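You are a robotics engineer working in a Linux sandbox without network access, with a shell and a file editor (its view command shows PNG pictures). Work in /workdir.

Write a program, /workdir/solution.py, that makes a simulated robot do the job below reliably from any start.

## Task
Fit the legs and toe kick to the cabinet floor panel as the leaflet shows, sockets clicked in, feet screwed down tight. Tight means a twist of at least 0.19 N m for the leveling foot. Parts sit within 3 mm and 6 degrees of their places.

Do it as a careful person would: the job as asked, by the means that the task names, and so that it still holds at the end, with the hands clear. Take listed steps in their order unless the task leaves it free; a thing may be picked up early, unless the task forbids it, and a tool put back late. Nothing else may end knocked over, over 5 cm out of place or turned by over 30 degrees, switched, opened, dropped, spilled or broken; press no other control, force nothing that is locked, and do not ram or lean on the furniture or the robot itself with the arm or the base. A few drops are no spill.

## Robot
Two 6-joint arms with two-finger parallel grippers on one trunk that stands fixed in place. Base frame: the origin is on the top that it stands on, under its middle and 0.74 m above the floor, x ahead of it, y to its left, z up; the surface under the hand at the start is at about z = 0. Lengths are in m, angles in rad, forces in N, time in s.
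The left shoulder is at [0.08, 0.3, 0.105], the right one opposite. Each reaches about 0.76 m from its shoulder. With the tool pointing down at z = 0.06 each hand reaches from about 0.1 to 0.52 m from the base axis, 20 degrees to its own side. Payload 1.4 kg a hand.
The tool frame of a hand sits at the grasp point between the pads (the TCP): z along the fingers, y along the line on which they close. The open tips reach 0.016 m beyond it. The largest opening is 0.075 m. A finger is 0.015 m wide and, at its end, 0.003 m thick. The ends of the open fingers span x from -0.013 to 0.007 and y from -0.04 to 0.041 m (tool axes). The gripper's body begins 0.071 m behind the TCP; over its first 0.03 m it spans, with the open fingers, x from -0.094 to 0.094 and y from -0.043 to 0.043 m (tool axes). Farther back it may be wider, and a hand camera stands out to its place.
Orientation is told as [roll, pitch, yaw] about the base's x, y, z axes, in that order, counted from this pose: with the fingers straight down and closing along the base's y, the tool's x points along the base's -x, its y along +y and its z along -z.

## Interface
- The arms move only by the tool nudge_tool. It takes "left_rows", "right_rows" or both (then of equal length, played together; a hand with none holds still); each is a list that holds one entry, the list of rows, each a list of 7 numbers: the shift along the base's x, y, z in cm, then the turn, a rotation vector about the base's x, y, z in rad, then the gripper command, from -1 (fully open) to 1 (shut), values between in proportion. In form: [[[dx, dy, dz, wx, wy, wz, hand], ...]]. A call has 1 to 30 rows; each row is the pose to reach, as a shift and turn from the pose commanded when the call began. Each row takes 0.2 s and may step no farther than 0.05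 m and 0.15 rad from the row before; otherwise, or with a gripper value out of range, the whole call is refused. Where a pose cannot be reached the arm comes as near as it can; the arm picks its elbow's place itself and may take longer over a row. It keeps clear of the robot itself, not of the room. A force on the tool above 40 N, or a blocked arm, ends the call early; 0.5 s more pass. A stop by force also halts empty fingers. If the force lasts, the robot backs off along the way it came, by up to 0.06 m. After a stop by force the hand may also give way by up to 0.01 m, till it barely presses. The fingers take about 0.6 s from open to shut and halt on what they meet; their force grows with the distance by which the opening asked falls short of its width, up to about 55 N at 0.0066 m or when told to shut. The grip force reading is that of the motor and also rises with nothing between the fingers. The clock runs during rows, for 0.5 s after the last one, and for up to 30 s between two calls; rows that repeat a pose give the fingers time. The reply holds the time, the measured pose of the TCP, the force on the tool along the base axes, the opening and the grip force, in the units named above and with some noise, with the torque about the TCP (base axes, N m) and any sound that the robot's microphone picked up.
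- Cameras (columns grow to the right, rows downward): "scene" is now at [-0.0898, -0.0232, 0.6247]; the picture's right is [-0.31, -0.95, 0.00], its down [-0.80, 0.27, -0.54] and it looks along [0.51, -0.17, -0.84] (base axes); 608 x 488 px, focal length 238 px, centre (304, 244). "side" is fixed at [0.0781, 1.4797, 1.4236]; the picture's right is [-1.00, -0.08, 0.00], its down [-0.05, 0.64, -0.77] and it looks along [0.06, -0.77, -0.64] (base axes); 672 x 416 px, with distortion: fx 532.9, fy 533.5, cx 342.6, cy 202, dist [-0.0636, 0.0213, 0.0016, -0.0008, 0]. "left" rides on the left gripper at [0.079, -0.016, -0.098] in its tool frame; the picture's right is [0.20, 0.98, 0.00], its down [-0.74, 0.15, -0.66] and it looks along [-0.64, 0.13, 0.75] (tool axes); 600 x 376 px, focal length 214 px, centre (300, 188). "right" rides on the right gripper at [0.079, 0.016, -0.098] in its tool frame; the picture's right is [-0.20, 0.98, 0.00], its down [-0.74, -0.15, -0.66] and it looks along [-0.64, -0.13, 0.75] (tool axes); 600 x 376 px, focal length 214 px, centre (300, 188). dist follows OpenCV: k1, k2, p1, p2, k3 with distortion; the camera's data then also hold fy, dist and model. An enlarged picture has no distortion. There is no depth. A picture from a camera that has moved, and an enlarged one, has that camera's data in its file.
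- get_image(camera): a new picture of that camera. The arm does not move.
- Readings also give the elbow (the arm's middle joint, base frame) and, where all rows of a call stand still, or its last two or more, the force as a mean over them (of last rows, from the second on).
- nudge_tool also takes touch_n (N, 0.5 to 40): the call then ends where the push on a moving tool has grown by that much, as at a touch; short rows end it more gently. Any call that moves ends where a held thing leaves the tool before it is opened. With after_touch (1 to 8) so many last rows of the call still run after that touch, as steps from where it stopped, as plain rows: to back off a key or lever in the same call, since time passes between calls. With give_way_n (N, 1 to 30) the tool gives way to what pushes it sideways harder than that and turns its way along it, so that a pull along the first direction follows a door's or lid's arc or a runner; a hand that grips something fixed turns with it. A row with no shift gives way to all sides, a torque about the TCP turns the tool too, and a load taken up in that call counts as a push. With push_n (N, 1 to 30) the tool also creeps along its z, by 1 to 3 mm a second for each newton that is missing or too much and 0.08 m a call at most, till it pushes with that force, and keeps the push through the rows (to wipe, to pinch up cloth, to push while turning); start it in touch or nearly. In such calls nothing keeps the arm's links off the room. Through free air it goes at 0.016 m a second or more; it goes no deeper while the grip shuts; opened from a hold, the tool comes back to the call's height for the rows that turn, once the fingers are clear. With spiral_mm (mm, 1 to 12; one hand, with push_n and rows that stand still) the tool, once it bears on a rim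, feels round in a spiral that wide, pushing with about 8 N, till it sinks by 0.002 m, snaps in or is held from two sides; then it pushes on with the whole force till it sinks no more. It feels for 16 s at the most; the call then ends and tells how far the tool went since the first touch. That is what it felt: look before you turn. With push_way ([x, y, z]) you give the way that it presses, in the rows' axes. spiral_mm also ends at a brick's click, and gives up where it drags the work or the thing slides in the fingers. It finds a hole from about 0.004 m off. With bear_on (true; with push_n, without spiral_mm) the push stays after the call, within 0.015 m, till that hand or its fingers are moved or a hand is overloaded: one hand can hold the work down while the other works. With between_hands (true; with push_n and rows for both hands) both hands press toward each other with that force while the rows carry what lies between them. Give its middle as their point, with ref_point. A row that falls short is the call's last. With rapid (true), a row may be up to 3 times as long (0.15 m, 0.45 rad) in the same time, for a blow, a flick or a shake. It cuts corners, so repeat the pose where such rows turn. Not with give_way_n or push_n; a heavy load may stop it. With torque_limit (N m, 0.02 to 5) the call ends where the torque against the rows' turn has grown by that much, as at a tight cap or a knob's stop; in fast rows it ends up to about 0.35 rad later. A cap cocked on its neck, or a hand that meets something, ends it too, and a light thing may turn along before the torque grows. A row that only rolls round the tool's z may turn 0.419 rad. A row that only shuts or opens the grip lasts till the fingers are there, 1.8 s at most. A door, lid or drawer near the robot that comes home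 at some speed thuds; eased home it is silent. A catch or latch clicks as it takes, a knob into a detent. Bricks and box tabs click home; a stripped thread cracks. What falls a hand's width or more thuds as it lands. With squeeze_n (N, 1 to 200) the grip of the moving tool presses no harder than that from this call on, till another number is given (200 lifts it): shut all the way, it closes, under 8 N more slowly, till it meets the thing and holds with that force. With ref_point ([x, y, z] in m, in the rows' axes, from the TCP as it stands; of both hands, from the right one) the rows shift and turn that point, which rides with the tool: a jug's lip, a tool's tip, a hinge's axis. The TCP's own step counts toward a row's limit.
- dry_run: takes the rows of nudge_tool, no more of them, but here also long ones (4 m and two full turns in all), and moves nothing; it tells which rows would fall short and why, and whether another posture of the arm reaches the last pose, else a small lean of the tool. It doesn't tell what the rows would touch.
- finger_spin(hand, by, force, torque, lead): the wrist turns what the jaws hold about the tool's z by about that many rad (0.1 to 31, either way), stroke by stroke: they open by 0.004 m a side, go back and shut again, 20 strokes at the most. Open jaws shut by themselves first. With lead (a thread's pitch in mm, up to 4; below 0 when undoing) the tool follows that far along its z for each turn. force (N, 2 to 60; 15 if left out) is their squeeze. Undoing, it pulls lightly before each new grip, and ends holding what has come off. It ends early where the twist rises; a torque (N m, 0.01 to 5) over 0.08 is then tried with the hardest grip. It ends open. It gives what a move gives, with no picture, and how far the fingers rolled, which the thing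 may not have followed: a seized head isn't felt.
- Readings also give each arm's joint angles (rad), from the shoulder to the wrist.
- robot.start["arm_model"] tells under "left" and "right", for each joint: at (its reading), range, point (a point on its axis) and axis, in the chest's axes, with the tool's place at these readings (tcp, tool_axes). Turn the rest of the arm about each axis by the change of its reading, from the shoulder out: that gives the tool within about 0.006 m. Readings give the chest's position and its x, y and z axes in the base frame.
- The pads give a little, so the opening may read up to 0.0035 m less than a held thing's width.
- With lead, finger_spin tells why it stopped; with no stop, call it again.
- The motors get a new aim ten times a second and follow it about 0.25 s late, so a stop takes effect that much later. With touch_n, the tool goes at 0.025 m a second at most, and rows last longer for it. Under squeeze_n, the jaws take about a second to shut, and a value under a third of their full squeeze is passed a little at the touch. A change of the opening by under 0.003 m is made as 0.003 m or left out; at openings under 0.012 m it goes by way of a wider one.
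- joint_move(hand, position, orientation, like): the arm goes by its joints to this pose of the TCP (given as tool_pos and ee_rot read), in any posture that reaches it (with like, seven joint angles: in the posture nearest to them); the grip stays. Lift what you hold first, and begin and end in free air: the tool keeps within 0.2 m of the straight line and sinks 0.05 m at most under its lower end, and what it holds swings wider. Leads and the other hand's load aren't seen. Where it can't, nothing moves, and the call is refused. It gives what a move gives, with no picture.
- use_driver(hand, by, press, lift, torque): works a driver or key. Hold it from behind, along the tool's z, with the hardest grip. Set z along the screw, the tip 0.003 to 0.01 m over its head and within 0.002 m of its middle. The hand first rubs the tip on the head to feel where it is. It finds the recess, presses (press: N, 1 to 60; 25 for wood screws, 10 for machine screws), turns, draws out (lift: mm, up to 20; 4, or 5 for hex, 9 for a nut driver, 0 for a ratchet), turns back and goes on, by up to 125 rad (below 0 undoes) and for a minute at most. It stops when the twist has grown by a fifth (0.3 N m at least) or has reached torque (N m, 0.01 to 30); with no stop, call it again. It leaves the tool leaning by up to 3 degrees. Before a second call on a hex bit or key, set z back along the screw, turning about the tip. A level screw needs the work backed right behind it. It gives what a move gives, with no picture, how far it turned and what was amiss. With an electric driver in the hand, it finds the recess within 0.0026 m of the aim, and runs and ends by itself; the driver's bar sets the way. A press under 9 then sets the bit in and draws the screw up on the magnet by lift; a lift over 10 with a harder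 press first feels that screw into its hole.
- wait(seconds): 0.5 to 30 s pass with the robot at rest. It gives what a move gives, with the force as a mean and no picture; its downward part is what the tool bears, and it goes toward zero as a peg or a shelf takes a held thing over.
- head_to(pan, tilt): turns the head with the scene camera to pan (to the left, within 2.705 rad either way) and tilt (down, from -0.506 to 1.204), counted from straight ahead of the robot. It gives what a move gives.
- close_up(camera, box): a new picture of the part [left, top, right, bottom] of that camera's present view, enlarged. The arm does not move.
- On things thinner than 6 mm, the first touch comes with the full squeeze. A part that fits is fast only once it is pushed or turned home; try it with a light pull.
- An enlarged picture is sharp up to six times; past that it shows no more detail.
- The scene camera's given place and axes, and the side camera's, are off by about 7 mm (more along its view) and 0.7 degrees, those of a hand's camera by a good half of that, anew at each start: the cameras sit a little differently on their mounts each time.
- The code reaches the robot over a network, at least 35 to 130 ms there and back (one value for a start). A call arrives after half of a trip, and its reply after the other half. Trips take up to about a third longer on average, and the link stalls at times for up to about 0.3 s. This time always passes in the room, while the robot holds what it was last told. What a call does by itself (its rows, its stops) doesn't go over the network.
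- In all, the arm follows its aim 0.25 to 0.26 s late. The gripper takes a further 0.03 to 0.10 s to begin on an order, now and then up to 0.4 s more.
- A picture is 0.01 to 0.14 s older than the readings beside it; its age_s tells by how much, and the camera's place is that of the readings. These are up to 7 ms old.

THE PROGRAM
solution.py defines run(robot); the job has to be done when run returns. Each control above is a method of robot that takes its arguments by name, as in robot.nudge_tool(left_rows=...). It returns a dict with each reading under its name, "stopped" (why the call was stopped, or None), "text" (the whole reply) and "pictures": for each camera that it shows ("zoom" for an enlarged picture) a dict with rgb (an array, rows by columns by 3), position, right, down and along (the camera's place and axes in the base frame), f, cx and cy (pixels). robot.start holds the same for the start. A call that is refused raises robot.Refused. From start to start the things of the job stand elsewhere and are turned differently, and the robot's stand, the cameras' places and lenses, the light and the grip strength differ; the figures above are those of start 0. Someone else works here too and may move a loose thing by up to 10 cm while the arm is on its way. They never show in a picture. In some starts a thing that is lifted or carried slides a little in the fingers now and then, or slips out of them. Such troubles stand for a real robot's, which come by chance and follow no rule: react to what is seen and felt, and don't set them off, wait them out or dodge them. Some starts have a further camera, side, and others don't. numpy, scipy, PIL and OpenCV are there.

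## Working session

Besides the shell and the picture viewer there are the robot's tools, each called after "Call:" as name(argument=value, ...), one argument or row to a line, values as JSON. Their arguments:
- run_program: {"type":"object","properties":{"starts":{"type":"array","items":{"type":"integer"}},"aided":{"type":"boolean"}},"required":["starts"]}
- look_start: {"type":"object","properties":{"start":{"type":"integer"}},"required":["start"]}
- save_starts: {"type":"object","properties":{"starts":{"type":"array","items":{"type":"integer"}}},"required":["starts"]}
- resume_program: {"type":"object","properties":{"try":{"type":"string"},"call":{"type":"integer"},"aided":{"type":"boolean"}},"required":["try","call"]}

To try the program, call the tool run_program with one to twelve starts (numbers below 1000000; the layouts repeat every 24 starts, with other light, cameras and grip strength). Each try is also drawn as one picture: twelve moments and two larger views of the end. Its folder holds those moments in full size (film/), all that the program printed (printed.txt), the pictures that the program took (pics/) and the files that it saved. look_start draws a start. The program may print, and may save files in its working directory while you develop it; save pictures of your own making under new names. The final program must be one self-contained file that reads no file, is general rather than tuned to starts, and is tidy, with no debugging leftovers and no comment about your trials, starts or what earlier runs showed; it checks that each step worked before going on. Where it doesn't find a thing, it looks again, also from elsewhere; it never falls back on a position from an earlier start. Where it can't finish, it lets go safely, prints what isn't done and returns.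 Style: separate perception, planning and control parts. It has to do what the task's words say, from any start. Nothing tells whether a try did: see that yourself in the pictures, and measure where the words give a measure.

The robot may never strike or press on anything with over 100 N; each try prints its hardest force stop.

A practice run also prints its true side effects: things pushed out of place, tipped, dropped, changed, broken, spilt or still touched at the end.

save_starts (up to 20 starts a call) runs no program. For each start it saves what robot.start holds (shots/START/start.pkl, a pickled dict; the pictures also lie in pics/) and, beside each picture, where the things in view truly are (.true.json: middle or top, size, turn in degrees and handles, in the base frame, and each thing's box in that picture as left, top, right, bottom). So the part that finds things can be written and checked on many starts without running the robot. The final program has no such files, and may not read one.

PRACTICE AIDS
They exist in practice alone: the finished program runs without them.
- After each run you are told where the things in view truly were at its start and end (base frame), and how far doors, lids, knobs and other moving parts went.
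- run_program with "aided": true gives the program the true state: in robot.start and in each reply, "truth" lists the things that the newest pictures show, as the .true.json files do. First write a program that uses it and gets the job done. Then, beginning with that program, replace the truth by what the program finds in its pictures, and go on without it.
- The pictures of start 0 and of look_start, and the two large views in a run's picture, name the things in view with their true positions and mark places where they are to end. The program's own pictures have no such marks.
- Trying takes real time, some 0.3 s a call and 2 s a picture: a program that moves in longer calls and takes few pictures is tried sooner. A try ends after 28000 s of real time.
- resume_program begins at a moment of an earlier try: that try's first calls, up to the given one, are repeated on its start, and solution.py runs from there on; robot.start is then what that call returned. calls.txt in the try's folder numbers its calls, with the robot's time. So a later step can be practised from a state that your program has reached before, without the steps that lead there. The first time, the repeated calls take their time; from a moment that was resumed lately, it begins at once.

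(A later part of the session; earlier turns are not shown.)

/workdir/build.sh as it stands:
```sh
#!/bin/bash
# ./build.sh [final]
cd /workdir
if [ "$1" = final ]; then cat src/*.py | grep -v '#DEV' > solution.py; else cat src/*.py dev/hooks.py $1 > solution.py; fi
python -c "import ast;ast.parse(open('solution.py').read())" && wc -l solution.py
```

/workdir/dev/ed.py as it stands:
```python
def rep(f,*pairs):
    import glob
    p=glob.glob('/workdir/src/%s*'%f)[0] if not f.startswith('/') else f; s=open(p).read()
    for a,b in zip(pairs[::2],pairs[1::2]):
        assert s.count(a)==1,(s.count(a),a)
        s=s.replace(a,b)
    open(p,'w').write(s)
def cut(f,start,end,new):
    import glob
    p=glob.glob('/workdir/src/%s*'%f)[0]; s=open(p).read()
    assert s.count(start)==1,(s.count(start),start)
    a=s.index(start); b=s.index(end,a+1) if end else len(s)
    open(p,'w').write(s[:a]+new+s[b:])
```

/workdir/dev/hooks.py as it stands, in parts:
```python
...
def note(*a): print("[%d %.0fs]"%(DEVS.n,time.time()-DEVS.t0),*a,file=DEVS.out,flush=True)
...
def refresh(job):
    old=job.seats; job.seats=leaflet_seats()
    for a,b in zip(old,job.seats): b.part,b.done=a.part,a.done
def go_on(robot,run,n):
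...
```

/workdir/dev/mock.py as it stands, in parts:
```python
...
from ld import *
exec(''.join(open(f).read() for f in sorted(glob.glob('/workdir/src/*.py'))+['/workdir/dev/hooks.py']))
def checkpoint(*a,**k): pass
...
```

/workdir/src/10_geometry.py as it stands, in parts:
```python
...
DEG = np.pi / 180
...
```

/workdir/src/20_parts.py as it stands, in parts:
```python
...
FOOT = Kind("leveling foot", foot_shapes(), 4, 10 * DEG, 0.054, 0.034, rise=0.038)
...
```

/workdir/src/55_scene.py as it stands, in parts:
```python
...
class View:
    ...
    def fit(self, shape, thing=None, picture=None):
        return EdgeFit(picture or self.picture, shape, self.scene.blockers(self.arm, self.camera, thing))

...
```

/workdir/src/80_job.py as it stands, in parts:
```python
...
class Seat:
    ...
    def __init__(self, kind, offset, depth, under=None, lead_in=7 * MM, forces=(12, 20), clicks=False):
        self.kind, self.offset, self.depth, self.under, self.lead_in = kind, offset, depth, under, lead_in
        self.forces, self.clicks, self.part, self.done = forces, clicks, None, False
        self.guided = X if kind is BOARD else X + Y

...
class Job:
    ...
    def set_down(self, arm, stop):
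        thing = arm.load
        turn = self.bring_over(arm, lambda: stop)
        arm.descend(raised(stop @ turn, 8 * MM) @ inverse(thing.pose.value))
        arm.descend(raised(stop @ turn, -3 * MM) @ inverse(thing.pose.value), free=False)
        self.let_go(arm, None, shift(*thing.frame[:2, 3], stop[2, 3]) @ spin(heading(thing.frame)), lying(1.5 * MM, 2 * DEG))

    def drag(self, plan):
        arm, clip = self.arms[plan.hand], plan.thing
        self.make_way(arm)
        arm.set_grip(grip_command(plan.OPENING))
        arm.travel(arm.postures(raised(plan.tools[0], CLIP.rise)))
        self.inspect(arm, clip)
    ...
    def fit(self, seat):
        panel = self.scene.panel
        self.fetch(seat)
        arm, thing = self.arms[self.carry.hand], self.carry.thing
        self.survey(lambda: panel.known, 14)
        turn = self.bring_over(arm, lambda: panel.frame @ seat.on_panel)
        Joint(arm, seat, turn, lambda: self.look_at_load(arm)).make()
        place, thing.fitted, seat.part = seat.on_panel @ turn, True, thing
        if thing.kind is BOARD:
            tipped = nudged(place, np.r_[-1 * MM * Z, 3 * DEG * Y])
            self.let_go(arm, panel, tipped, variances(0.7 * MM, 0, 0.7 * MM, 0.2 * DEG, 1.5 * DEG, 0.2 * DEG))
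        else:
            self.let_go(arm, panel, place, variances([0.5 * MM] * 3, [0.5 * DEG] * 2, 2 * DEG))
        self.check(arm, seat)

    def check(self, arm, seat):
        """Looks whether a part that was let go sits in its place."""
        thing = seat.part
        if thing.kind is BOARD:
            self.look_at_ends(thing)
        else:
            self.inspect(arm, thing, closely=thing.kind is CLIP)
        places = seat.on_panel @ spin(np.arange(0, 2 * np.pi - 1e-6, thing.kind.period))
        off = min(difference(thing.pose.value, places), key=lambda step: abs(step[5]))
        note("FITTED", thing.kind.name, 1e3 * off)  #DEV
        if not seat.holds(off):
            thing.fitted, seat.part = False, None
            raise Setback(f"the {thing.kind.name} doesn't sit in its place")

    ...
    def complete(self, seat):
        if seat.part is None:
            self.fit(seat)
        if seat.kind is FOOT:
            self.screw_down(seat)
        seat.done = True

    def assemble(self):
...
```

```bash
cd /workdir/dev; cat > /tmp/e.py <<'EOF'
from ed import *
rep('80',
"""        self.forces, self.clicks, self.part, self.done = forces, clicks, None, False
""",
"""        self.forces, self.clicks = forces, clicks
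        self.part, self.unchecked_by, self.done = None, None, False
""",
"""        place, thing.fitted, seat.part = seat.on_panel @ turn, True, thing
""",
"""        place, thing.fitted, seat.part, seat.unchecked_by = seat.on_panel @ turn, True, thing, arm
""",
"""2 * DEG))
        self.check(arm, seat)

    def check(self, arm, seat):
        \"\"\"Looks whether a part that was let go sits in its place.\"\"\"
        thing = seat.part
""",
"""2 * DEG))

    def check(self, seat):
        \"\"\"Looks whether a part that was let go sits in its place.\"\"\"
        arm, thing = seat.unchecked_by, seat.part
""",
"""        note("FITTED", thing.kind.name, 1e3 * off)  #DEV
""",
"""        note("FITTED", thing.kind.name, 1e3 * off)  #DEV
        seat.unchecked_by = None
""",
"""            self.fit(seat)
        if seat.kind is FOOT:
""",
"""            self.fit(seat)
        if seat.unchecked_by:
            self.check(seat)
        if seat.kind is FOOT:
""")
rep('/workdir/dev/hooks.py',"b.part,b.done=a.part,a.done","b.part,b.done,b.unchecked_by=a.part,a.done,getattr(a,'unchecked_by',None)")
EOF
python /tmp/e.py 2>&1 || PYTHONPATH=. python /tmp/e.py; cd ..; ./build.sh; cd dev; timeout 500 python mock.py q 3 13 2>&1 | tail -5; cat ck.py; cat ../show.sh
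```

```text
Traceback (most recent call last):
  File "/tmp/e.py", line 1, in <module>
    from ed import *
ModuleNotFoundError: No module named 'ed'
2440 solution.py
3 [] 15 {'rows': 1439, 'calls': 209, 'hand_overs': 1, 'slow': 2.6, 'sweeps': [130, 140, 140, 110]} 28s
13 [] 15 {'rows': 1333, 'calls': 199, 'hand_overs': 1, 'slow': 0.7, 'sweeps': [140, 150, 140, 70]} 23s
# offline access to a checkpoint:  from ck import *; job=ck('035_start9',268)
import sys,glob,json,pickle,os,builtins,__main__
from ld import *
exec(''.join(open(f).read() for f in sorted(glob.glob('/workdir/src/*.py'))+['/workdir/dev/hooks.py']))
def ck(run,n):
    cwd=os.getcwd(); os.chdir('/tmp')
    class R: Refused=KeyboardInterrupt
    job,more=restore(R(),run,n); os.chdir(cwd); DEVS.out=sys.stdout; return job
def why(space,tools,rise):
    flat=tools.reshape(-1,4,4); P=space.arm.postures(raised(flat,np.array([[0],[.5],[1]])*rise))
    sl=space.arm.chain.slack(P); g=space.clearances(P.reshape(-1,6)).reshape(3,len(flat),-1)
    return P,sl,g
class Done(BaseException): pass
def replay(run,n,upto,draw=None,patch=None):
    """runs the job from checkpoint n on the logged replies"""
    L={e[0]:e for e in load(run,False) if n<e[0]<=upto}
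    class R:
        Refused=KeyboardInterrupt
        def __getattr__(s,k):
            def f(**kw):
                while DEVS.n in L and L[DEVS.n][1]!=k and k in('get_image','close_up'): 
                    e=L[DEVS.n]; [a.take(e[3]) for a in job.arms.values() if e[1]=='nudge_tool']; DEVS.n+=1
                if DEVS.n not in L: raise Done
                if L[DEVS.n][1]!=k:
                    DEVS.n-=1; j=max(i for i in L if i<=DEVS.n and L[i][1]=='nudge_tool'); return L[j][3] if k!='dry_run' else {'text':''}
                d=dict(L[DEVS.n][3]); d['pictures']={c:dict(p,rgb=cv2.imdecode(p['rgb'],1)) for c,p in d['pictures'].items()}; return d
            return f
    os.chdir('/tmp'); job,more=restore(R(),run,n); DEVS.out=sys.stdout; DEVS.draw=draw
    try:
        for seat in job.seats:
            if not seat.done: job.complete(seat)
    except Done: pass
    return job
def overlay(view,shape,frame,thing=None,scale=2,crop=True):
    fit=view.fit(shape,thing); e=fit.edges(frame,10**4); px=view.picture.pixels(apply(frame,e[:,:3])); ag=view.picture.agreement(frame[None],e,1.0)[0]
    im=cv2.resize((255*(view.picture.rgb/255)**.55).astype(np.uint8),None,fx=scale,fy=scale,interpolation=cv2.INTER_CUBIC)
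    for p,a in zip(px,ag): cv2.circle(im,tuple(np.round(((p+.5)*scale-.5)*16).astype(int)),20,(0,255,0) if a>.4 else (255,0,0),-1,cv2.LINE_AA,4)
    if crop and len(px):
        lo=np.maximum((px.min(0)-20)*scale,0).astype(int); hi=((px.max(0)+20)*scale).astype(int); im=im[lo[1]:hi[1],lo[0]:hi[0]]
    return im
#!/bin/bash
grep -vE "${2:-track}" runs/$1/out.txt | sed "s/'name': //; s/'size': \[[^]]*\], //; s/move left/L/; s/move right/R/; s/'foot_top_z'/z/; s/the force on the tool changed by as m.*asked//;s/  */ /g" | cut -c1-${3:-260}
```

Call:
run_program(
  starts=[51,52,53,54,55,58,60,61,62,65,66,67],
  aided=true,
)

```text
start 51: the program ran to its end; ended at 2033 s after 1101 calls; force stops 0; side effects: none; picture: runs/037_start51/film.png
truly, at the start (base frame, m): leg post middle [0.21, -0.425, 0.057], turned -90.0 degrees; leg post middle [0.28, -0.425, 0.057], turned -90.0 degrees; leg post middle [0.35, -0.425, 0.057], turned -90.0 degrees; leg post middle [0.42, -0.425, 0.057], turned -90.0 degrees; kick board clip middle [0.383, 0.155, 0.015], turned -98.0 degrees; kick board clip middle [0.486, 0.231, 0.015], turned -94.0 degrees; toe kick board middle [0.365, 0.08, 0.042], turned 0.0 degrees; leg socket middle [0.122, 0.125, 0.019], turned -91.0 degrees; leveling foot middle [0.106, -0.465, 0.02], turned -71.0 degrees; leg socket middle [0.135, 0.214, 0.019], turned -70.0 degrees; leveling foot middle [0.192, -0.537, 0.02], turned -100.0 degrees; leg socket middle [0.263, 0.159, 0.019], turned -62.0 degrees; leveling foot middle [0.298, -0.516, 0.02], turned -79.0 degrees; leg socket middle [0.291, 0.249, 0.019], turned -32.0 degrees; leveling foot middle [0.29, -0.605, 0.02], turned -83.0 degrees; screw box middle [0.358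, -0.891, 0.238], turned -86.0 degrees
truly, at the end (base frame, m): leg post middle [0.224, -0.304, 0.075], turned -27.0 degrees; leg post middle [0.224, -0.034, 0.075], turned -33.0 degrees; leg post middle [0.354, -0.304, 0.075], turned -87.0 degrees; leg post middle [0.354, -0.034, 0.075], turned -27.0 degrees; kick board clip middle [0.369, -0.304, 0.038], turned -90.0 degrees; kick board clip middle [0.369, -0.034, 0.038], turned -90.0 degrees; toe kick board middle [0.399, -0.168, 0.062], turned 90.0 degrees; leg socket middle [0.354, -0.304, 0.027], turned -150.0 degrees; leveling foot middle [0.224, -0.304, 0.124], turned -33.0 degrees; leg socket middle [0.224, -0.304, 0.027], turned -90.0 degrees; leveling foot middle [0.224, -0.034, 0.124], turned -54.0 degrees; leg socket middle [0.224, -0.034, 0.027], turned -151.0 degrees; leveling foot middle [0.354, -0.034, 0.124], turned 77.0 degrees; leg socket middle [0.354, -0.034, 0.027], turned -30.0 degrees; leveling foot middle [0.355, -0.304, 0.124], turned -76.0 degrees; cabinet floor panel middle [0.299, -0.169, 0.009], turned -90.0 degrees
Setback: stopped in row 4 (right hand): the held thing left the tool; the commanded pose is now the
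Setback: no hand can do this with the toe kick board
Setback: the toe kick board can't be found
Setback: the toe kick board can't be found
Setback: no hand can do this with the toe kick board
Setback: the toe kick board can't be found
Setback: the toe kick board can't be found
Setback: the toe kick board can't be found
All parts are fitted and the feet are tight.

start 52: the program ran to its end; ended at 1662 s after 955 calls; force stops 0; side effects: none; picture: runs/037_start52/film.png
truly, at the start (base frame, m): leg post middle [0.21, -0.425, 0.057], turned -90.0 degrees; leg post middle [0.28, -0.425, 0.057], turned -90.0 degrees; leg post middle [0.35, -0.425, 0.057], turned -90.0 degrees; leg post middle [0.42, -0.425, 0.057], turned -90.0 degrees; kick board clip middle [0.416, 0.161, 0.015], turned -111.0 degrees; kick board clip middle [0.358, 0.249, 0.015], turned -103.0 degrees; toe kick board middle [0.365, 0.08, 0.042], turned 0.0 degrees; leg socket middle [0.102, 0.151, 0.019], turned -109.0 degrees; leveling foot middle [0.104, -0.498, 0.02], turned -105.0 degrees; leg socket middle [0.196, 0.205, 0.019], turned -66.0 degrees; leveling foot middle [0.182, -0.575, 0.02], turned -96.0 degrees; leg socket middle [0.292, 0.165, 0.019], turned -68.0 degrees; leveling foot middle [0.379, -0.508, 0.02], turned -69.0 degrees; leg socket middle [0.264, 0.291, 0.019], turned -72.0 degrees; leveling foot middle [0.294, -0.634, 0.02], turned -103.0 degrees; screw box middle [0.359, -0.89, 0.298], turned -88.0 degrees
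truly, at the end (base frame, m): leg post middle [0.22, -0.301, 0.075], turned -34.0 degrees; leg post middle [0.225, -0.031, 0.075], turned 26.0 degrees; leg post middle [0.351, -0.303, 0.075], turned -39.0 degrees; leg post middle [0.355, -0.033, 0.075], turned -28.0 degrees; kick board clip middle [0.365, -0.304, 0.038], turned -93.0 degrees; kick board clip middle [0.37, -0.033, 0.038], turned -91.0 degrees; toe kick board middle [0.398, -0.169, 0.062], turned 89.0 degrees; leg socket middle [0.351, -0.303, 0.027], turned 85.0 degrees; leveling foot middle [0.22, -0.301, 0.124], turned 40.0 degrees; leg socket middle [0.22, -0.301, 0.027], turned -151.0 degrees; leveling foot middle [0.225, -0.031, 0.124], turned -37.0 degrees; leg socket middle [0.225, -0.031, 0.027], turned -152.0 degrees; leveling foot middle [0.355, -0.033, 0.124], turned 42.0 degrees; leg socket middle [0.355, -0.033, 0.027], turned -91.0 degrees; leveling foot middle [0.351, -0.303, 0.124], turned -122.0 degrees; cabinet floor panel middle [0.298, -0.167, 0.009], turned -91.0 degrees
Setback: the leg socket doesn't go in
Setback: no hand can do this with the leg socket
All parts are fitted and the feet are tight.

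start 53: the program ran to its end; ended at 1500 s after 821 calls; force stops 0; side effects: none; picture: runs/037_start53/film.png
truly, at the start (base frame, m): leg post middle [0.21, -0.425, 0.057], turned -90.0 degrees; leg post middle [0.28, -0.425, 0.057], turned -90.0 degrees; leg post middle [0.35, -0.425, 0.057], turned -90.0 degrees; leg post middle [0.42, -0.425, 0.057], turned -90.0 degrees; kick board clip middle [0.478, 0.166, 0.015], turned -56.0 degrees; kick board clip middle [0.413, 0.293, 0.015], turned -86.0 degrees; toe kick board middle [0.365, 0.08, 0.042], turned 0.0 degrees; leg socket middle [0.101, 0.083, 0.019], turned -59.0 degrees; leveling foot middle [0.103, -0.48, 0.02], turned -83.0 degrees; leg socket middle [0.192, 0.189, 0.019], turned -78.0 degrees; leveling foot middle [0.152, -0.577, 0.02], turned -52.0 degrees; leg socket middle [0.293, 0.154, 0.019], turned -87.0 degrees; leveling foot middle [0.31, -0.519, 0.02], turned -88.0 degrees; leg socket middle [0.29, 0.234, 0.019], turned -75.0 degrees; leveling foot middle [0.36, -0.615, 0.02], turned -52.0 degrees; screw box middle [0.358, -0.891, 0.238], turned -86.0 degrees
truly, at the end (base frame, m): leg post middle [0.225, -0.304, 0.075], turned -33.0 degrees; leg post middle [0.225, -0.034, 0.075], turned 27.0 degrees; leg post middle [0.355, -0.304, 0.075], turned -89.0 degrees; leg post middle [0.355, -0.034, 0.075], turned -27.0 degrees; kick board clip middle [0.37, -0.304, 0.038], turned -90.0 degrees; kick board clip middle [0.37, -0.034, 0.038], turned -90.0 degrees; toe kick board middle [0.4, -0.17, 0.062], turned 90.0 degrees; leg socket middle [0.355, -0.034, 0.027], turned -90.0 degrees; leveling foot middle [0.225, -0.304, 0.124], turned 54.0 degrees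; leg socket middle [0.355, -0.304, 0.027], turned 148.0 degrees; leveling foot middle [0.225, -0.034, 0.124], turned 6.0 degrees; leg socket middle [0.225, -0.304, 0.027], turned 150.0 degrees; leveling foot middle [0.355, -0.034, 0.124], turned 60.0 degrees; leg socket middle [0.225, -0.034, 0.027], turned -91.0 degrees; leveling foot middle [0.355, -0.304, 0.124], turned -44.0 degrees; cabinet floor panel middle [0.3, -0.169, 0.009], turned -90.0 degrees
Setback: the fingers don't get round the leg socket
Setback: the kick board clip is not where it was
All parts are fitted and the feet are tight.

start 54: the program ran to its end; ended at 1502 s after 893 calls; force stops 0; side effects: none; picture: runs/037_start54/film.png
truly, at the start (base frame, m): leg post middle [0.21, -0.425, 0.057], turned -90.0 degrees; leg post middle [0.28, -0.425, 0.057], turned -90.0 degrees; leg post middle [0.35, -0.425, 0.057], turned -90.0 degrees; leg post middle [0.42, -0.425, 0.057], turned -90.0 degrees; kick board clip middle [0.402, 0.17, 0.015], turned -79.0 degrees; kick board clip middle [0.522, 0.169, 0.015], turned -97.0 degrees; toe kick board middle [0.365, 0.08, 0.042], turned 0.0 degrees; leg socket middle [0.119, 0.058, 0.019], turned -67.0 degrees; leveling foot middle [0.131, -0.515, 0.02], turned -74.0 degrees; leg socket middle [0.208, 0.187, 0.019], turned -92.0 degrees; leveling foot middle [0.21, -0.545, 0.02], turned -84.0 degrees; leg socket middle [0.292, 0.165, 0.019], turned -68.0 degrees; leveling foot middle [0.382, -0.514, 0.02], turned -79.0 degrees; leg socket middle [0.206, 0.288, 0.019], turned -91.0 degrees; leveling foot middle [0.392, -0.628, 0.02], turned -45.0 degrees; screw box middle [0.358, -0.891, 0.238], turned -86.0 degrees
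truly, at the end (base frame, m): leg post middle [0.354, -0.304, 0.075], turned -89.0 degrees; leg post middle [0.224, -0.035, 0.075], turned 28.0 degrees; leg post middle [0.224, -0.304, 0.075], turned -29.0 degrees; leg post middle [0.355, -0.035, 0.075], turned -27.0 degrees; kick board clip middle [0.369, -0.034, 0.038], turned -90.0 degrees; kick board clip middle [0.369, -0.305, 0.038], turned -90.0 degrees; toe kick board middle [0.4, -0.169, 0.062], turned 90.0 degrees; leg socket middle [0.355, -0.035, 0.027], turned -150.0 degrees; leveling foot middle [0.224, -0.304, 0.124], turned 60.0 degrees; leg socket middle [0.354, -0.305, 0.027], turned -151.0 degrees; leveling foot middle [0.355, -0.035, 0.124], turned 26.0 degrees; leg socket middle [0.224, -0.304, 0.027], turned 149.0 degrees; leveling foot middle [0.355, -0.304, 0.124], turned -12.0 degrees; leg socket middle [0.225, -0.035, 0.027], turned -90.0 degrees; leveling foot middle [0.224, -0.035, 0.124], turned 58.0 degrees; cabinet floor panel middle [0.3, -0.17, 0.009], turned -90.0 degrees
Setback: the fingers missed the leg socket
Setback: the picture doesn't tell how the leg post is turned
Setback: the leg post is not where it was
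All parts are fitted and the feet are tight.

start 55: the program ran to its end; ended at 1386 s after 834 calls; force stops 0; side effects: none; picture: runs/037_start55/film.png
truly, at the start (base frame, m): leg post middle [0.21, -0.425, 0.057], turned -90.0 degrees; leg post middle [0.28, -0.425, 0.057], turned -90.0 degrees; leg post middle [0.35, -0.425, 0.057], turned -90.0 degrees; leg post middle [0.42, -0.425, 0.057], turned -90.0 degrees; kick board clip middle [0.417, 0.158, 0.015], turned -105.0 degrees; kick board clip middle [0.392, 0.277, 0.015], turned -66.0 degrees; toe kick board middle [0.365, 0.08, 0.042], turned 0.0 degrees; leg socket middle [0.142, 0.145, 0.019], turned -81.0 degrees; leveling foot middle [0.084, -0.439, 0.02], turned -98.0 degrees; leg socket middle [0.146, 0.232, 0.019], turned -89.0 degrees; leveling foot middle [0.158, -0.538, 0.02], turned -62.0 degrees; leg socket middle [0.271, 0.161, 0.019], turned -96.0 degrees; leveling foot middle [0.334, -0.511, 0.02], turned -86.0 degrees; leg socket middle [0.24, 0.274, 0.019], turned -34.0 degrees; leveling foot middle [0.254, -0.642, 0.02], turned -35.0 degrees; cabinet floor panel middle [0.3, -0.17, 0.009], turned -90.0 degrees
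truly, at the end (base frame, m): leg post middle [0.225, -0.305, 0.075], turned -34.0 degrees; leg post middle [0.225, -0.035, 0.075], turned -33.0 degrees; leg post middle [0.355, -0.305, 0.075], turned -86.0 degrees; leg post middle [0.355, -0.035, 0.075], turned -28.0 degrees; kick board clip middle [0.37, -0.305, 0.038], turned -90.0 degrees; kick board clip middle [0.37, -0.035, 0.038], turned -90.0 degrees; toe kick board middle [0.4, -0.17, 0.062], turned 90.0 degrees; leg socket middle [0.355, -0.035, 0.027], turned -152.0 degrees; leveling foot middle [0.224, -0.305, 0.124], turned -7.0 degrees; leg socket middle [0.225, -0.305, 0.027], turned -90.0 degrees; leveling foot middle [0.355, -0.305, 0.124], turned 33.0 degrees; leg socket middle [0.355, -0.305, 0.027], turned 150.0 degrees; leveling foot middle [0.355, -0.035, 0.124], turned 17.0 degrees; leg socket middle [0.225, -0.035, 0.027], turned -31.0 degrees; leveling foot middle [0.225, -0.035, 0.124], turned 37.0 degrees; cabinet floor panel middle [0.3, -0.17, 0.009], turned -90.0 degrees
All parts are fitted and the feet are tight.

start 58: the program ran to its end; ended at 1476 s after 814 calls; force stops 0; side effects: none; picture: runs/037_start58/film.png
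truly, at the start (base frame, m): leg post middle [0.21, -0.425, 0.057], turned -90.0 degrees; leg post middle [0.28, -0.425, 0.057], turned -90.0 degrees; leg post middle [0.35, -0.425, 0.057], turned -90.0 degrees; leg post middle [0.42, -0.425, 0.057], turned -90.0 degrees; kick board clip middle [0.376, 0.167, 0.015], turned -72.0 degrees; kick board clip middle [0.431, 0.29, 0.015], turned -126.0 degrees; toe kick board middle [0.352, 0.081, 0.042], turned 0.0 degrees; leg socket middle [0.099, 0.122, 0.019], turned -60.0 degrees; leveling foot middle [0.132, -0.45, 0.02], turned -68.0 degrees; leg socket middle [0.183, 0.211, 0.019], turned -87.0 degrees; leveling foot middle [0.169, -0.639, 0.02], turned -65.0 degrees; leg socket middle [0.276, 0.161, 0.019], turned -78.0 degrees; leveling foot middle [0.339, -0.512, 0.02], turned -87.0 degrees; leg socket middle [0.292, 0.255, 0.019], turned -39.0 degrees; leveling foot middle [0.367, -0.596, 0.02], turned -44.0 degrees; screw box middle [0.358, -0.891, 0.238], turned -86.0 degrees
truly, at the end (base frame, m): leg post middle [0.225, -0.305, 0.075], turned 28.0 degrees; leg post middle [0.225, -0.035, 0.075], turned 28.0 degrees; leg post middle [0.355, -0.305, 0.075], turned -90.0 degrees; leg post middle [0.355, -0.035, 0.075], turned -26.0 degrees; kick board clip middle [0.37, -0.305, 0.038], turned -90.0 degrees; kick board clip middle [0.369, -0.035, 0.038], turned -90.0 degrees; toe kick board middle [0.4, -0.17, 0.062], turned 90.0 degrees; leg socket middle [0.355, -0.305, 0.027], turned -31.0 degrees; leveling foot middle [0.225, -0.305, 0.124], turned -47.0 degrees; leg socket middle [0.225, -0.305, 0.027], turned 30.0 degrees; leveling foot middle [0.225, -0.035, 0.124], turned -6.0 degrees;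 leg socket middle [0.224, -0.035, 0.027], turned -90.0 degrees; leveling foot middle [0.355, -0.035, 0.124], turned 18.0 degrees; leg socket middle [0.355, -0.035, 0.027], turned -90.0 degrees; leveling foot middle [0.355, -0.305, 0.124], turned -59.0 degrees; cabinet floor panel middle [0.3, -0.17, 0.009], turned -90.0 degrees
Setback: the toe kick board doesn't sit in its place
All parts are fitted and the feet are tight.

start 60: the program ran to its end; ended at 1432 s after 844 calls; force stops 0; side effects: none; picture: runs/037_start60/film.png
truly, at the start (base frame, m): leg post middle [0.21, -0.425, 0.057], turned -90.0 degrees; leg post middle [0.28, -0.425, 0.057], turned -90.0 degrees; leg post middle [0.35, -0.425, 0.057], turned -90.0 degrees; leg post middle [0.42, -0.425, 0.057], turned -90.0 degrees; kick board clip middle [0.431, 0.172, 0.015], turned -79.0 degrees; kick board clip middle [0.443, 0.277, 0.015], turned -79.0 degrees; toe kick board middle [0.365, 0.08, 0.042], turned 0.0 degrees; leg socket middle [0.12, 0.057, 0.019], turned -62.0 degrees; leg socket middle [0.137, 0.198, 0.019], turned -45.0 degrees; leveling foot middle [0.18, -0.631, 0.02], turned -122.0 degrees; leg socket middle [0.277, 0.166, 0.019], turned -79.0 degrees; leveling foot middle [0.342, -0.517, 0.02], turned -83.0 degrees; leg socket middle [0.298, 0.267, 0.019], turned -32.0 degrees; leveling foot middle [0.224, -0.508, 0.02], turned -76.0 degrees; screw box middle [0.359, -0.89, 0.298], turned -88.0 degrees
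truly, at the end (base frame, m): leg post middle [0.225, -0.306, 0.076], turned 26.0 degrees; leg post middle [0.225, -0.034, 0.075], turned 28.0 degrees; leg post middle [0.355, -0.304, 0.075], turned -91.0 degrees; leg post middle [0.355, -0.034, 0.075], turned -29.0 degrees; kick board clip middle [0.369, -0.034, 0.038], turned -89.0 degrees; kick board clip middle [0.37, -0.305, 0.038], turned -90.0 degrees; toe kick board middle [0.4, -0.169, 0.062], turned 90.0 degrees; leg socket middle [0.225, -0.035, 0.027], turned 30.0 degrees; leveling foot middle [0.226, -0.306, 0.125], turned 72.0 degrees; leg socket middle [0.225, -0.305, 0.028], turned 29.0 degrees; leveling foot middle [0.225, -0.034, 0.124], turned -60.0 degrees; leg socket middle [0.355, -0.304, 0.027], turned -151.0 degrees; leveling foot middle [0.356, -0.304, 0.124], turned -123.0 degrees; leg socket middle [0.355, -0.034, 0.027], turned -92.0 degrees; leveling foot middle [0.355, -0.035, 0.124], turned 36.0 degrees; cabinet floor panel middle [0.3, -0.17, 0.009], turned -90.0 degrees
Setback: the kick board clip is not where it was
All parts are fitted and the feet are tight.

start 61: the program ran to its end; ended at 1406 s after 856 calls; force stops 0; side effects: none; picture: runs/037_start61/film.png
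truly, at the start (base frame, m): leg post middle [0.16, -0.475, 0.057], turned -90.0 degrees; leg post middle [0.23, -0.475, 0.057], turned -90.0 degrees; leg post middle [0.3, -0.475, 0.057], turned -90.0 degrees; leg post middle [0.37, -0.475, 0.057], turned -90.0 degrees; kick board clip middle [0.455, 0.108, 0.015], turned -90.0 degrees; kick board clip middle [0.309, 0.221, 0.015], turned -114.0 degrees; toe kick board middle [0.315, 0.03, 0.042], turned 0.0 degrees; leg socket middle [0.135, 0.103, 0.019], turned -75.0 degrees; leveling foot middle [0.063, -0.488, 0.02], turned -101.0 degrees; leg socket middle [0.032, 0.125, 0.019], turned -95.0 degrees; leveling foot middle [0.126, -0.616, 0.02], turned -91.0 degrees; leg socket middle [0.253, 0.101, 0.019], turned -86.0 degrees; leveling foot middle [0.294, -0.568, 0.02], turned -92.0 degrees; leg socket middle [0.137, 0.193, 0.019], turned -55.0 degrees; leveling foot middle [0.29, -0.666, 0.02], turned -72.0 degrees; cabinet base leaflet middle [0.56, -0.306, 0.133], turned -94.0 degrees
truly, at the end (base frame, m): leg post middle [0.174, -0.355, 0.075], turned 26.0 degrees; leg post middle [0.174, -0.085, 0.075], turned 32.0 degrees; leg post middle [0.304, -0.355, 0.075], turned -87.0 degrees; leg post middle [0.305, -0.085, 0.075], turned -28.0 degrees; kick board clip middle [0.319, -0.355, 0.038], turned -90.0 degrees; kick board clip middle [0.319, -0.085, 0.038], turned -90.0 degrees; toe kick board middle [0.35, -0.218, 0.062], turned 90.0 degrees; leg socket middle [0.304, -0.085, 0.027], turned -91.0 degrees; leveling foot middle [0.174, -0.085, 0.124], turned 1.0 degrees; leg socket middle [0.174, -0.085, 0.027], turned -90.0 degrees; leveling foot middle [0.304, -0.355, 0.124], turned -84.0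 degrees; leg socket middle [0.304, -0.355, 0.027], turned -150.0 degrees; leveling foot middle [0.305, -0.085, 0.124], turned 63.0 degrees; leg socket middle [0.174, -0.355, 0.027], turned 30.0 degrees; leveling foot middle [0.174, -0.354, 0.124], turned 10.0 degrees; cabinet floor panel middle [0.249, -0.22, 0.009], turned -90.0 degrees
All parts are fitted and the feet are tight.

start 62: the program ran to its end; ended at 1449 s after 841 calls; force stops 0; side effects: none; picture: runs/037_start62/film.png
truly, at the start (base frame, m): leg post middle [0.21, -0.425, 0.057], turned -90.0 degrees; leg post middle [0.28, -0.425, 0.057], turned -90.0 degrees; leg post middle [0.35, -0.425, 0.057], turned -90.0 degrees; leg post middle [0.42, -0.425, 0.057], turned -90.0 degrees; kick board clip middle [0.422, 0.165, 0.015], turned -64.0 degrees; kick board clip middle [0.453, 0.268, 0.015], turned -117.0 degrees; toe kick board middle [0.365, 0.08, 0.042], turned 0.0 degrees; leg socket middle [0.116, 0.038, 0.019], turned -128.0 degrees; leveling foot middle [0.197, -0.497, 0.02], turned -94.0 degrees; leg socket middle [0.175, 0.164, 0.019], turned -82.0 degrees; leveling foot middle [0.206, -0.611, 0.02], turned -104.0 degrees; leg socket middle [0.294, 0.154, 0.019], turned -79.0 degrees; leveling foot middle [0.4, -0.548, 0.02], turned -96.0 degrees; leg socket middle [0.302, 0.283, 0.019], turned -74.0 degrees; leveling foot middle [0.31, -0.568, 0.02], turned -78.0 degrees; screw box middle [0.359, -0.89, 0.298], turned -88.0 degrees
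truly, at the end (base frame, m): leg post middle [0.225, -0.305, 0.075], turned -35.0 degrees; leg post middle [0.225, -0.035, 0.075], turned 26.0 degrees; leg post middle [0.354, -0.305, 0.075], turned -29.0 degrees; leg post middle [0.355, -0.035, 0.075], turned -27.0 degrees; kick board clip middle [0.369, -0.305, 0.038], turned -90.0 degrees; kick board clip middle [0.37, -0.035, 0.038], turned -90.0 degrees; toe kick board middle [0.4, -0.17, 0.062], turned 90.0 degrees; leg socket middle [0.224, -0.305, 0.027], turned -31.0 degrees; leveling foot middle [0.225, -0.305, 0.124], turned 24.0 degrees; leg socket middle [0.354, -0.305, 0.027], turned 148.0 degrees; leveling foot middle [0.225, -0.035, 0.124], turned -43.0 degrees; leg socket middle [0.225, -0.035, 0.027], turned -91.0 degrees; leveling foot middle [0.354, -0.305, 0.124], turned -116.0 degrees; leg socket middle [0.355, -0.035, 0.027], turned -150.0 degrees; leveling foot middle [0.355, -0.035, 0.124], turned 19.0 degrees; cabinet floor panel middle [0.3, -0.17, 0.009], turned -90.0 degrees
Setback: the toe kick board doesn't sit in its place
All parts are fitted and the feet are tight.

start 65: the program ran to its end; ended at 1677 s after 948 calls; force stops 0; side effects: none; picture: runs/037_start65/film.png
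truly, at the start (base frame, m): leg post middle [0.21, -0.425, 0.057], turned -90.0 degrees; leg post middle [0.28, -0.425, 0.057], turned -90.0 degrees; leg post middle [0.35, -0.425, 0.057], turned -90.0 degrees; leg post middle [0.42, -0.425, 0.057], turned -90.0 degrees; kick board clip middle [0.395, 0.156, 0.015], turned -97.0 degrees; kick board clip middle [0.392, 0.267, 0.015], turned -59.0 degrees; toe kick board middle [0.358, 0.081, 0.042], turned 0.0 degrees; leg socket middle [0.103, 0.127, 0.019], turned -85.0 degrees; leveling foot middle [0.092, -0.483, 0.02], turned -65.0 degrees; leg socket middle [0.159, 0.225, 0.019], turned -58.0 degrees; leveling foot middle [0.205, -0.631, 0.02], turned -114.0 degrees; leg socket middle [0.293, 0.163, 0.019], turned -74.0 degrees; leveling foot middle [0.3, -0.506, 0.02], turned -72.0 degrees; leg socket middle [0.263, 0.275, 0.019], turned -44.0 degrees; leveling foot middle [0.334, -0.632, 0.02], turned -37.0 degrees; screw box middle [0.358, -0.891, 0.238], turned -86.0 degrees
truly, at the end (base frame, m): leg post middle [0.22, -0.03, 0.075], turned -35.0 degrees; leg post middle [0.34, -0.304, 0.075], turned -30.0 degrees; leg post middle [0.35, -0.035, 0.075], turned -30.0 degrees; leg post middle [0.21, -0.299, 0.075], turned -36.0 degrees; kick board clip middle [0.355, -0.305, 0.038], turned -92.0 degrees; kick board clip middle [0.365, -0.035, 0.038], turned -92.0 degrees; toe kick board middle [0.39, -0.17, 0.062], turned 88.0 degrees; leg socket middle [0.35, -0.035, 0.027], turned -152.0 degrees; leveling foot middle [0.21, -0.299, 0.124], turned 71.0 degrees; leg socket middle [0.21, -0.3, 0.027], turned 84.0 degrees; leveling foot middle [0.22, -0.03, 0.124], turned -47.0 degrees; leg socket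 middle [0.34, -0.304, 0.027], turned -153.0 degrees; leveling foot middle [0.35, -0.035, 0.124], turned 54.0 degrees; leg socket middle [0.22, -0.03, 0.027], turned -92.0 degrees; leveling foot middle [0.34, -0.304, 0.124], turned -23.0 degrees; cabinet floor panel middle [0.29, -0.167, 0.009], turned -92.0 degrees
Setback: the leaflet can't be found
Setback: the arm would meet the robot's body
Setback: no hand can do this with the leg post
All parts are fitted and the feet are tight.

start 66: the program ran to its end; ended at 1407 s after 845 calls; force stops 0; side effects: none; picture: runs/037_start66/film.png
truly, at the start (base frame, m): leg post middle [0.16, -0.475, 0.057], turned -90.0 degrees; leg post middle [0.23, -0.475, 0.057], turned -90.0 degrees; leg post middle [0.3, -0.475, 0.057], turned -90.0 degrees; leg post middle [0.37, -0.475, 0.057], turned -90.0 degrees; kick board clip middle [0.358, 0.113, 0.015], turned -115.0 degrees; kick board clip middle [0.411, 0.21, 0.015], turned -103.0 degrees; toe kick board middle [0.315, 0.03, 0.042], turned 0.0 degrees; leg socket middle [0.147, 0.112, 0.019], turned -76.0 degrees; leveling foot middle [0.103, -0.56, 0.02], turned -127.0 degrees; leg socket middle [0.053, 0.12, 0.019], turned -115.0 degrees; leveling foot middle [0.147, -0.65, 0.02], turned -85.0 degrees; leg socket middle [0.248, 0.111, 0.019], turned -66.0 degrees; leveling foot middle [0.344, -0.592, 0.02], turned -68.0 degrees; leg socket middle [0.243, 0.192, 0.019], turned -82.0 degrees; leveling foot middle [0.221, -0.677, 0.02], turned -84.0 degrees; cabinet base leaflet middle [0.551, -0.255, 0.133], turned -95.0 degrees
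truly, at the end (base frame, m): leg post middle [0.175, -0.355, 0.075], turned 27.0 degrees; leg post middle [0.305, -0.085, 0.075], turned -27.0 degrees; leg post middle [0.175, -0.085, 0.075], turned 31.0 degrees; leg post middle [0.305, -0.355, 0.075], turned -86.0 degrees; kick board clip middle [0.32, -0.355, 0.038], turned -90.0 degrees; kick board clip middle [0.319, -0.085, 0.038], turned -90.0 degrees; toe kick board middle [0.35, -0.22, 0.062], turned 90.0 degrees; leg socket middle [0.305, -0.085, 0.027], turned -91.0 degrees; leveling foot middle [0.305, -0.355, 0.124], turned -120.0 degrees; leg socket middle [0.305, -0.355, 0.027], turned -30.0 degrees; leveling foot middle [0.175, -0.085, 0.124], turned -5.0 degrees; leg socket middle [0.175, -0.085, 0.027], turned -91.0 degrees; leveling foot middle [0.305, -0.085, 0.124], turned 38.0 degrees; leg socket middle [0.175, -0.355, 0.027], turned 30.0 degrees; leveling foot middle [0.175, -0.355, 0.124], turned -46.0 degrees; cabinet floor panel middle [0.25, -0.22, 0.009], turned -90.0 degrees
truly, parts that move: jack crank turns from 0 (shut) to 2520 (open) degrees: 0 at the start, 0 to 0 on the way, 0 at the end
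Setback: the leg socket is not where it was
All parts are fitted and the feet are tight.

start 67: the program ran to its end; ended at 1422 s after 705 calls; force stops 0; side effects: none; picture: runs/037_start67/film.png
truly, at the start (base frame, m): leg post middle [0.21, -0.425, 0.057], turned -90.0 degrees; leg post middle [0.28, -0.425, 0.057], turned -90.0 degrees; leg post middle [0.35, -0.425, 0.057], turned -90.0 degrees; leg post middle [0.42, -0.425, 0.057], turned -90.0 degrees; kick board clip middle [0.383, 0.165, 0.015], turned -85.0 degrees; kick board clip middle [0.512, 0.181, 0.015], turned -62.0 degrees; toe kick board middle [0.365, 0.08, 0.042], turned 0.0 degrees; leg socket middle [0.113, 0.142, 0.019], turned -79.0 degrees; leveling foot middle [0.129, -0.51, 0.02], turned -110.0 degrees; leg socket middle [0.159, 0.227, 0.019], turned -53.0 degrees; leveling foot middle [0.17, -0.633, 0.02], turned -88.0 degrees; leg socket middle [0.292, 0.165, 0.019], turned -68.0 degrees; leveling foot middle [0.321, -0.508, 0.02], turned -81.0 degrees; leg socket middle [0.256, 0.298, 0.019], turned -45.0 degrees; leveling foot middle [0.245, -0.632, 0.02], turned -96.0 degrees; screw box middle [0.359, -0.89, 0.298], turned -88.0 degrees
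truly, at the end (base frame, m): leg post middle [0.225, -0.306, 0.075], turned -30.0 degrees; leg post middle [0.225, -0.036, 0.075], turned -31.0 degrees; leg post middle [0.355, -0.305, 0.075], turned -89.0 degrees; leg post middle [0.354, -0.035, 0.075], turned -30.0 degrees; kick board clip middle [0.369, -0.035, 0.037], turned -91.0 degrees; kick board clip middle [0.369, -0.305, 0.037], turned -90.0 degrees; toe kick board middle [0.365, 0.072, 0.042], turned 0.0 degrees; leg socket middle [0.355, -0.305, 0.027], turned 91.0 degrees; leveling foot middle [0.129, -0.51, 0.02], turned -110.0 degrees; leg socket middle [0.225, -0.306, 0.027], turned -90.0 degrees; leveling foot middle [0.17, -0.633, 0.02], turned -88.0 degrees; leg socket middle [0.225, -0.036, 0.027], turned -90.0 degrees; leveling foot middle [0.321, -0.508, 0.02], turned -81.0 degrees; leg socket middle [0.355, -0.035, 0.027], turned -150.0 degrees; leveling foot middle [0.245, -0.632, 0.02], turned -96.0 degrees; cabinet floor panel middle [0.3, -0.17, 0.009], turned -90.0 degrees
Setback: the fingers don't get round the kick board clip
Setback: the toe kick board is not where it was
Setback: the toe kick board can't be found
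Setback: the toe kick board is not where it was
Setback: the toe kick board can't be found
Setback: the toe kick board is not where it was
Setback: the toe kick board can't be found
Setback: no hand can do this with the toe kick board
Setback: the toe kick board can't be found
Setback: the toe kick board can't be found
Setback: no hand can do this with the toe kick board
Not fitted: toe kick board, leveling foot, leveling foot, leveling foot, leveling foot
```

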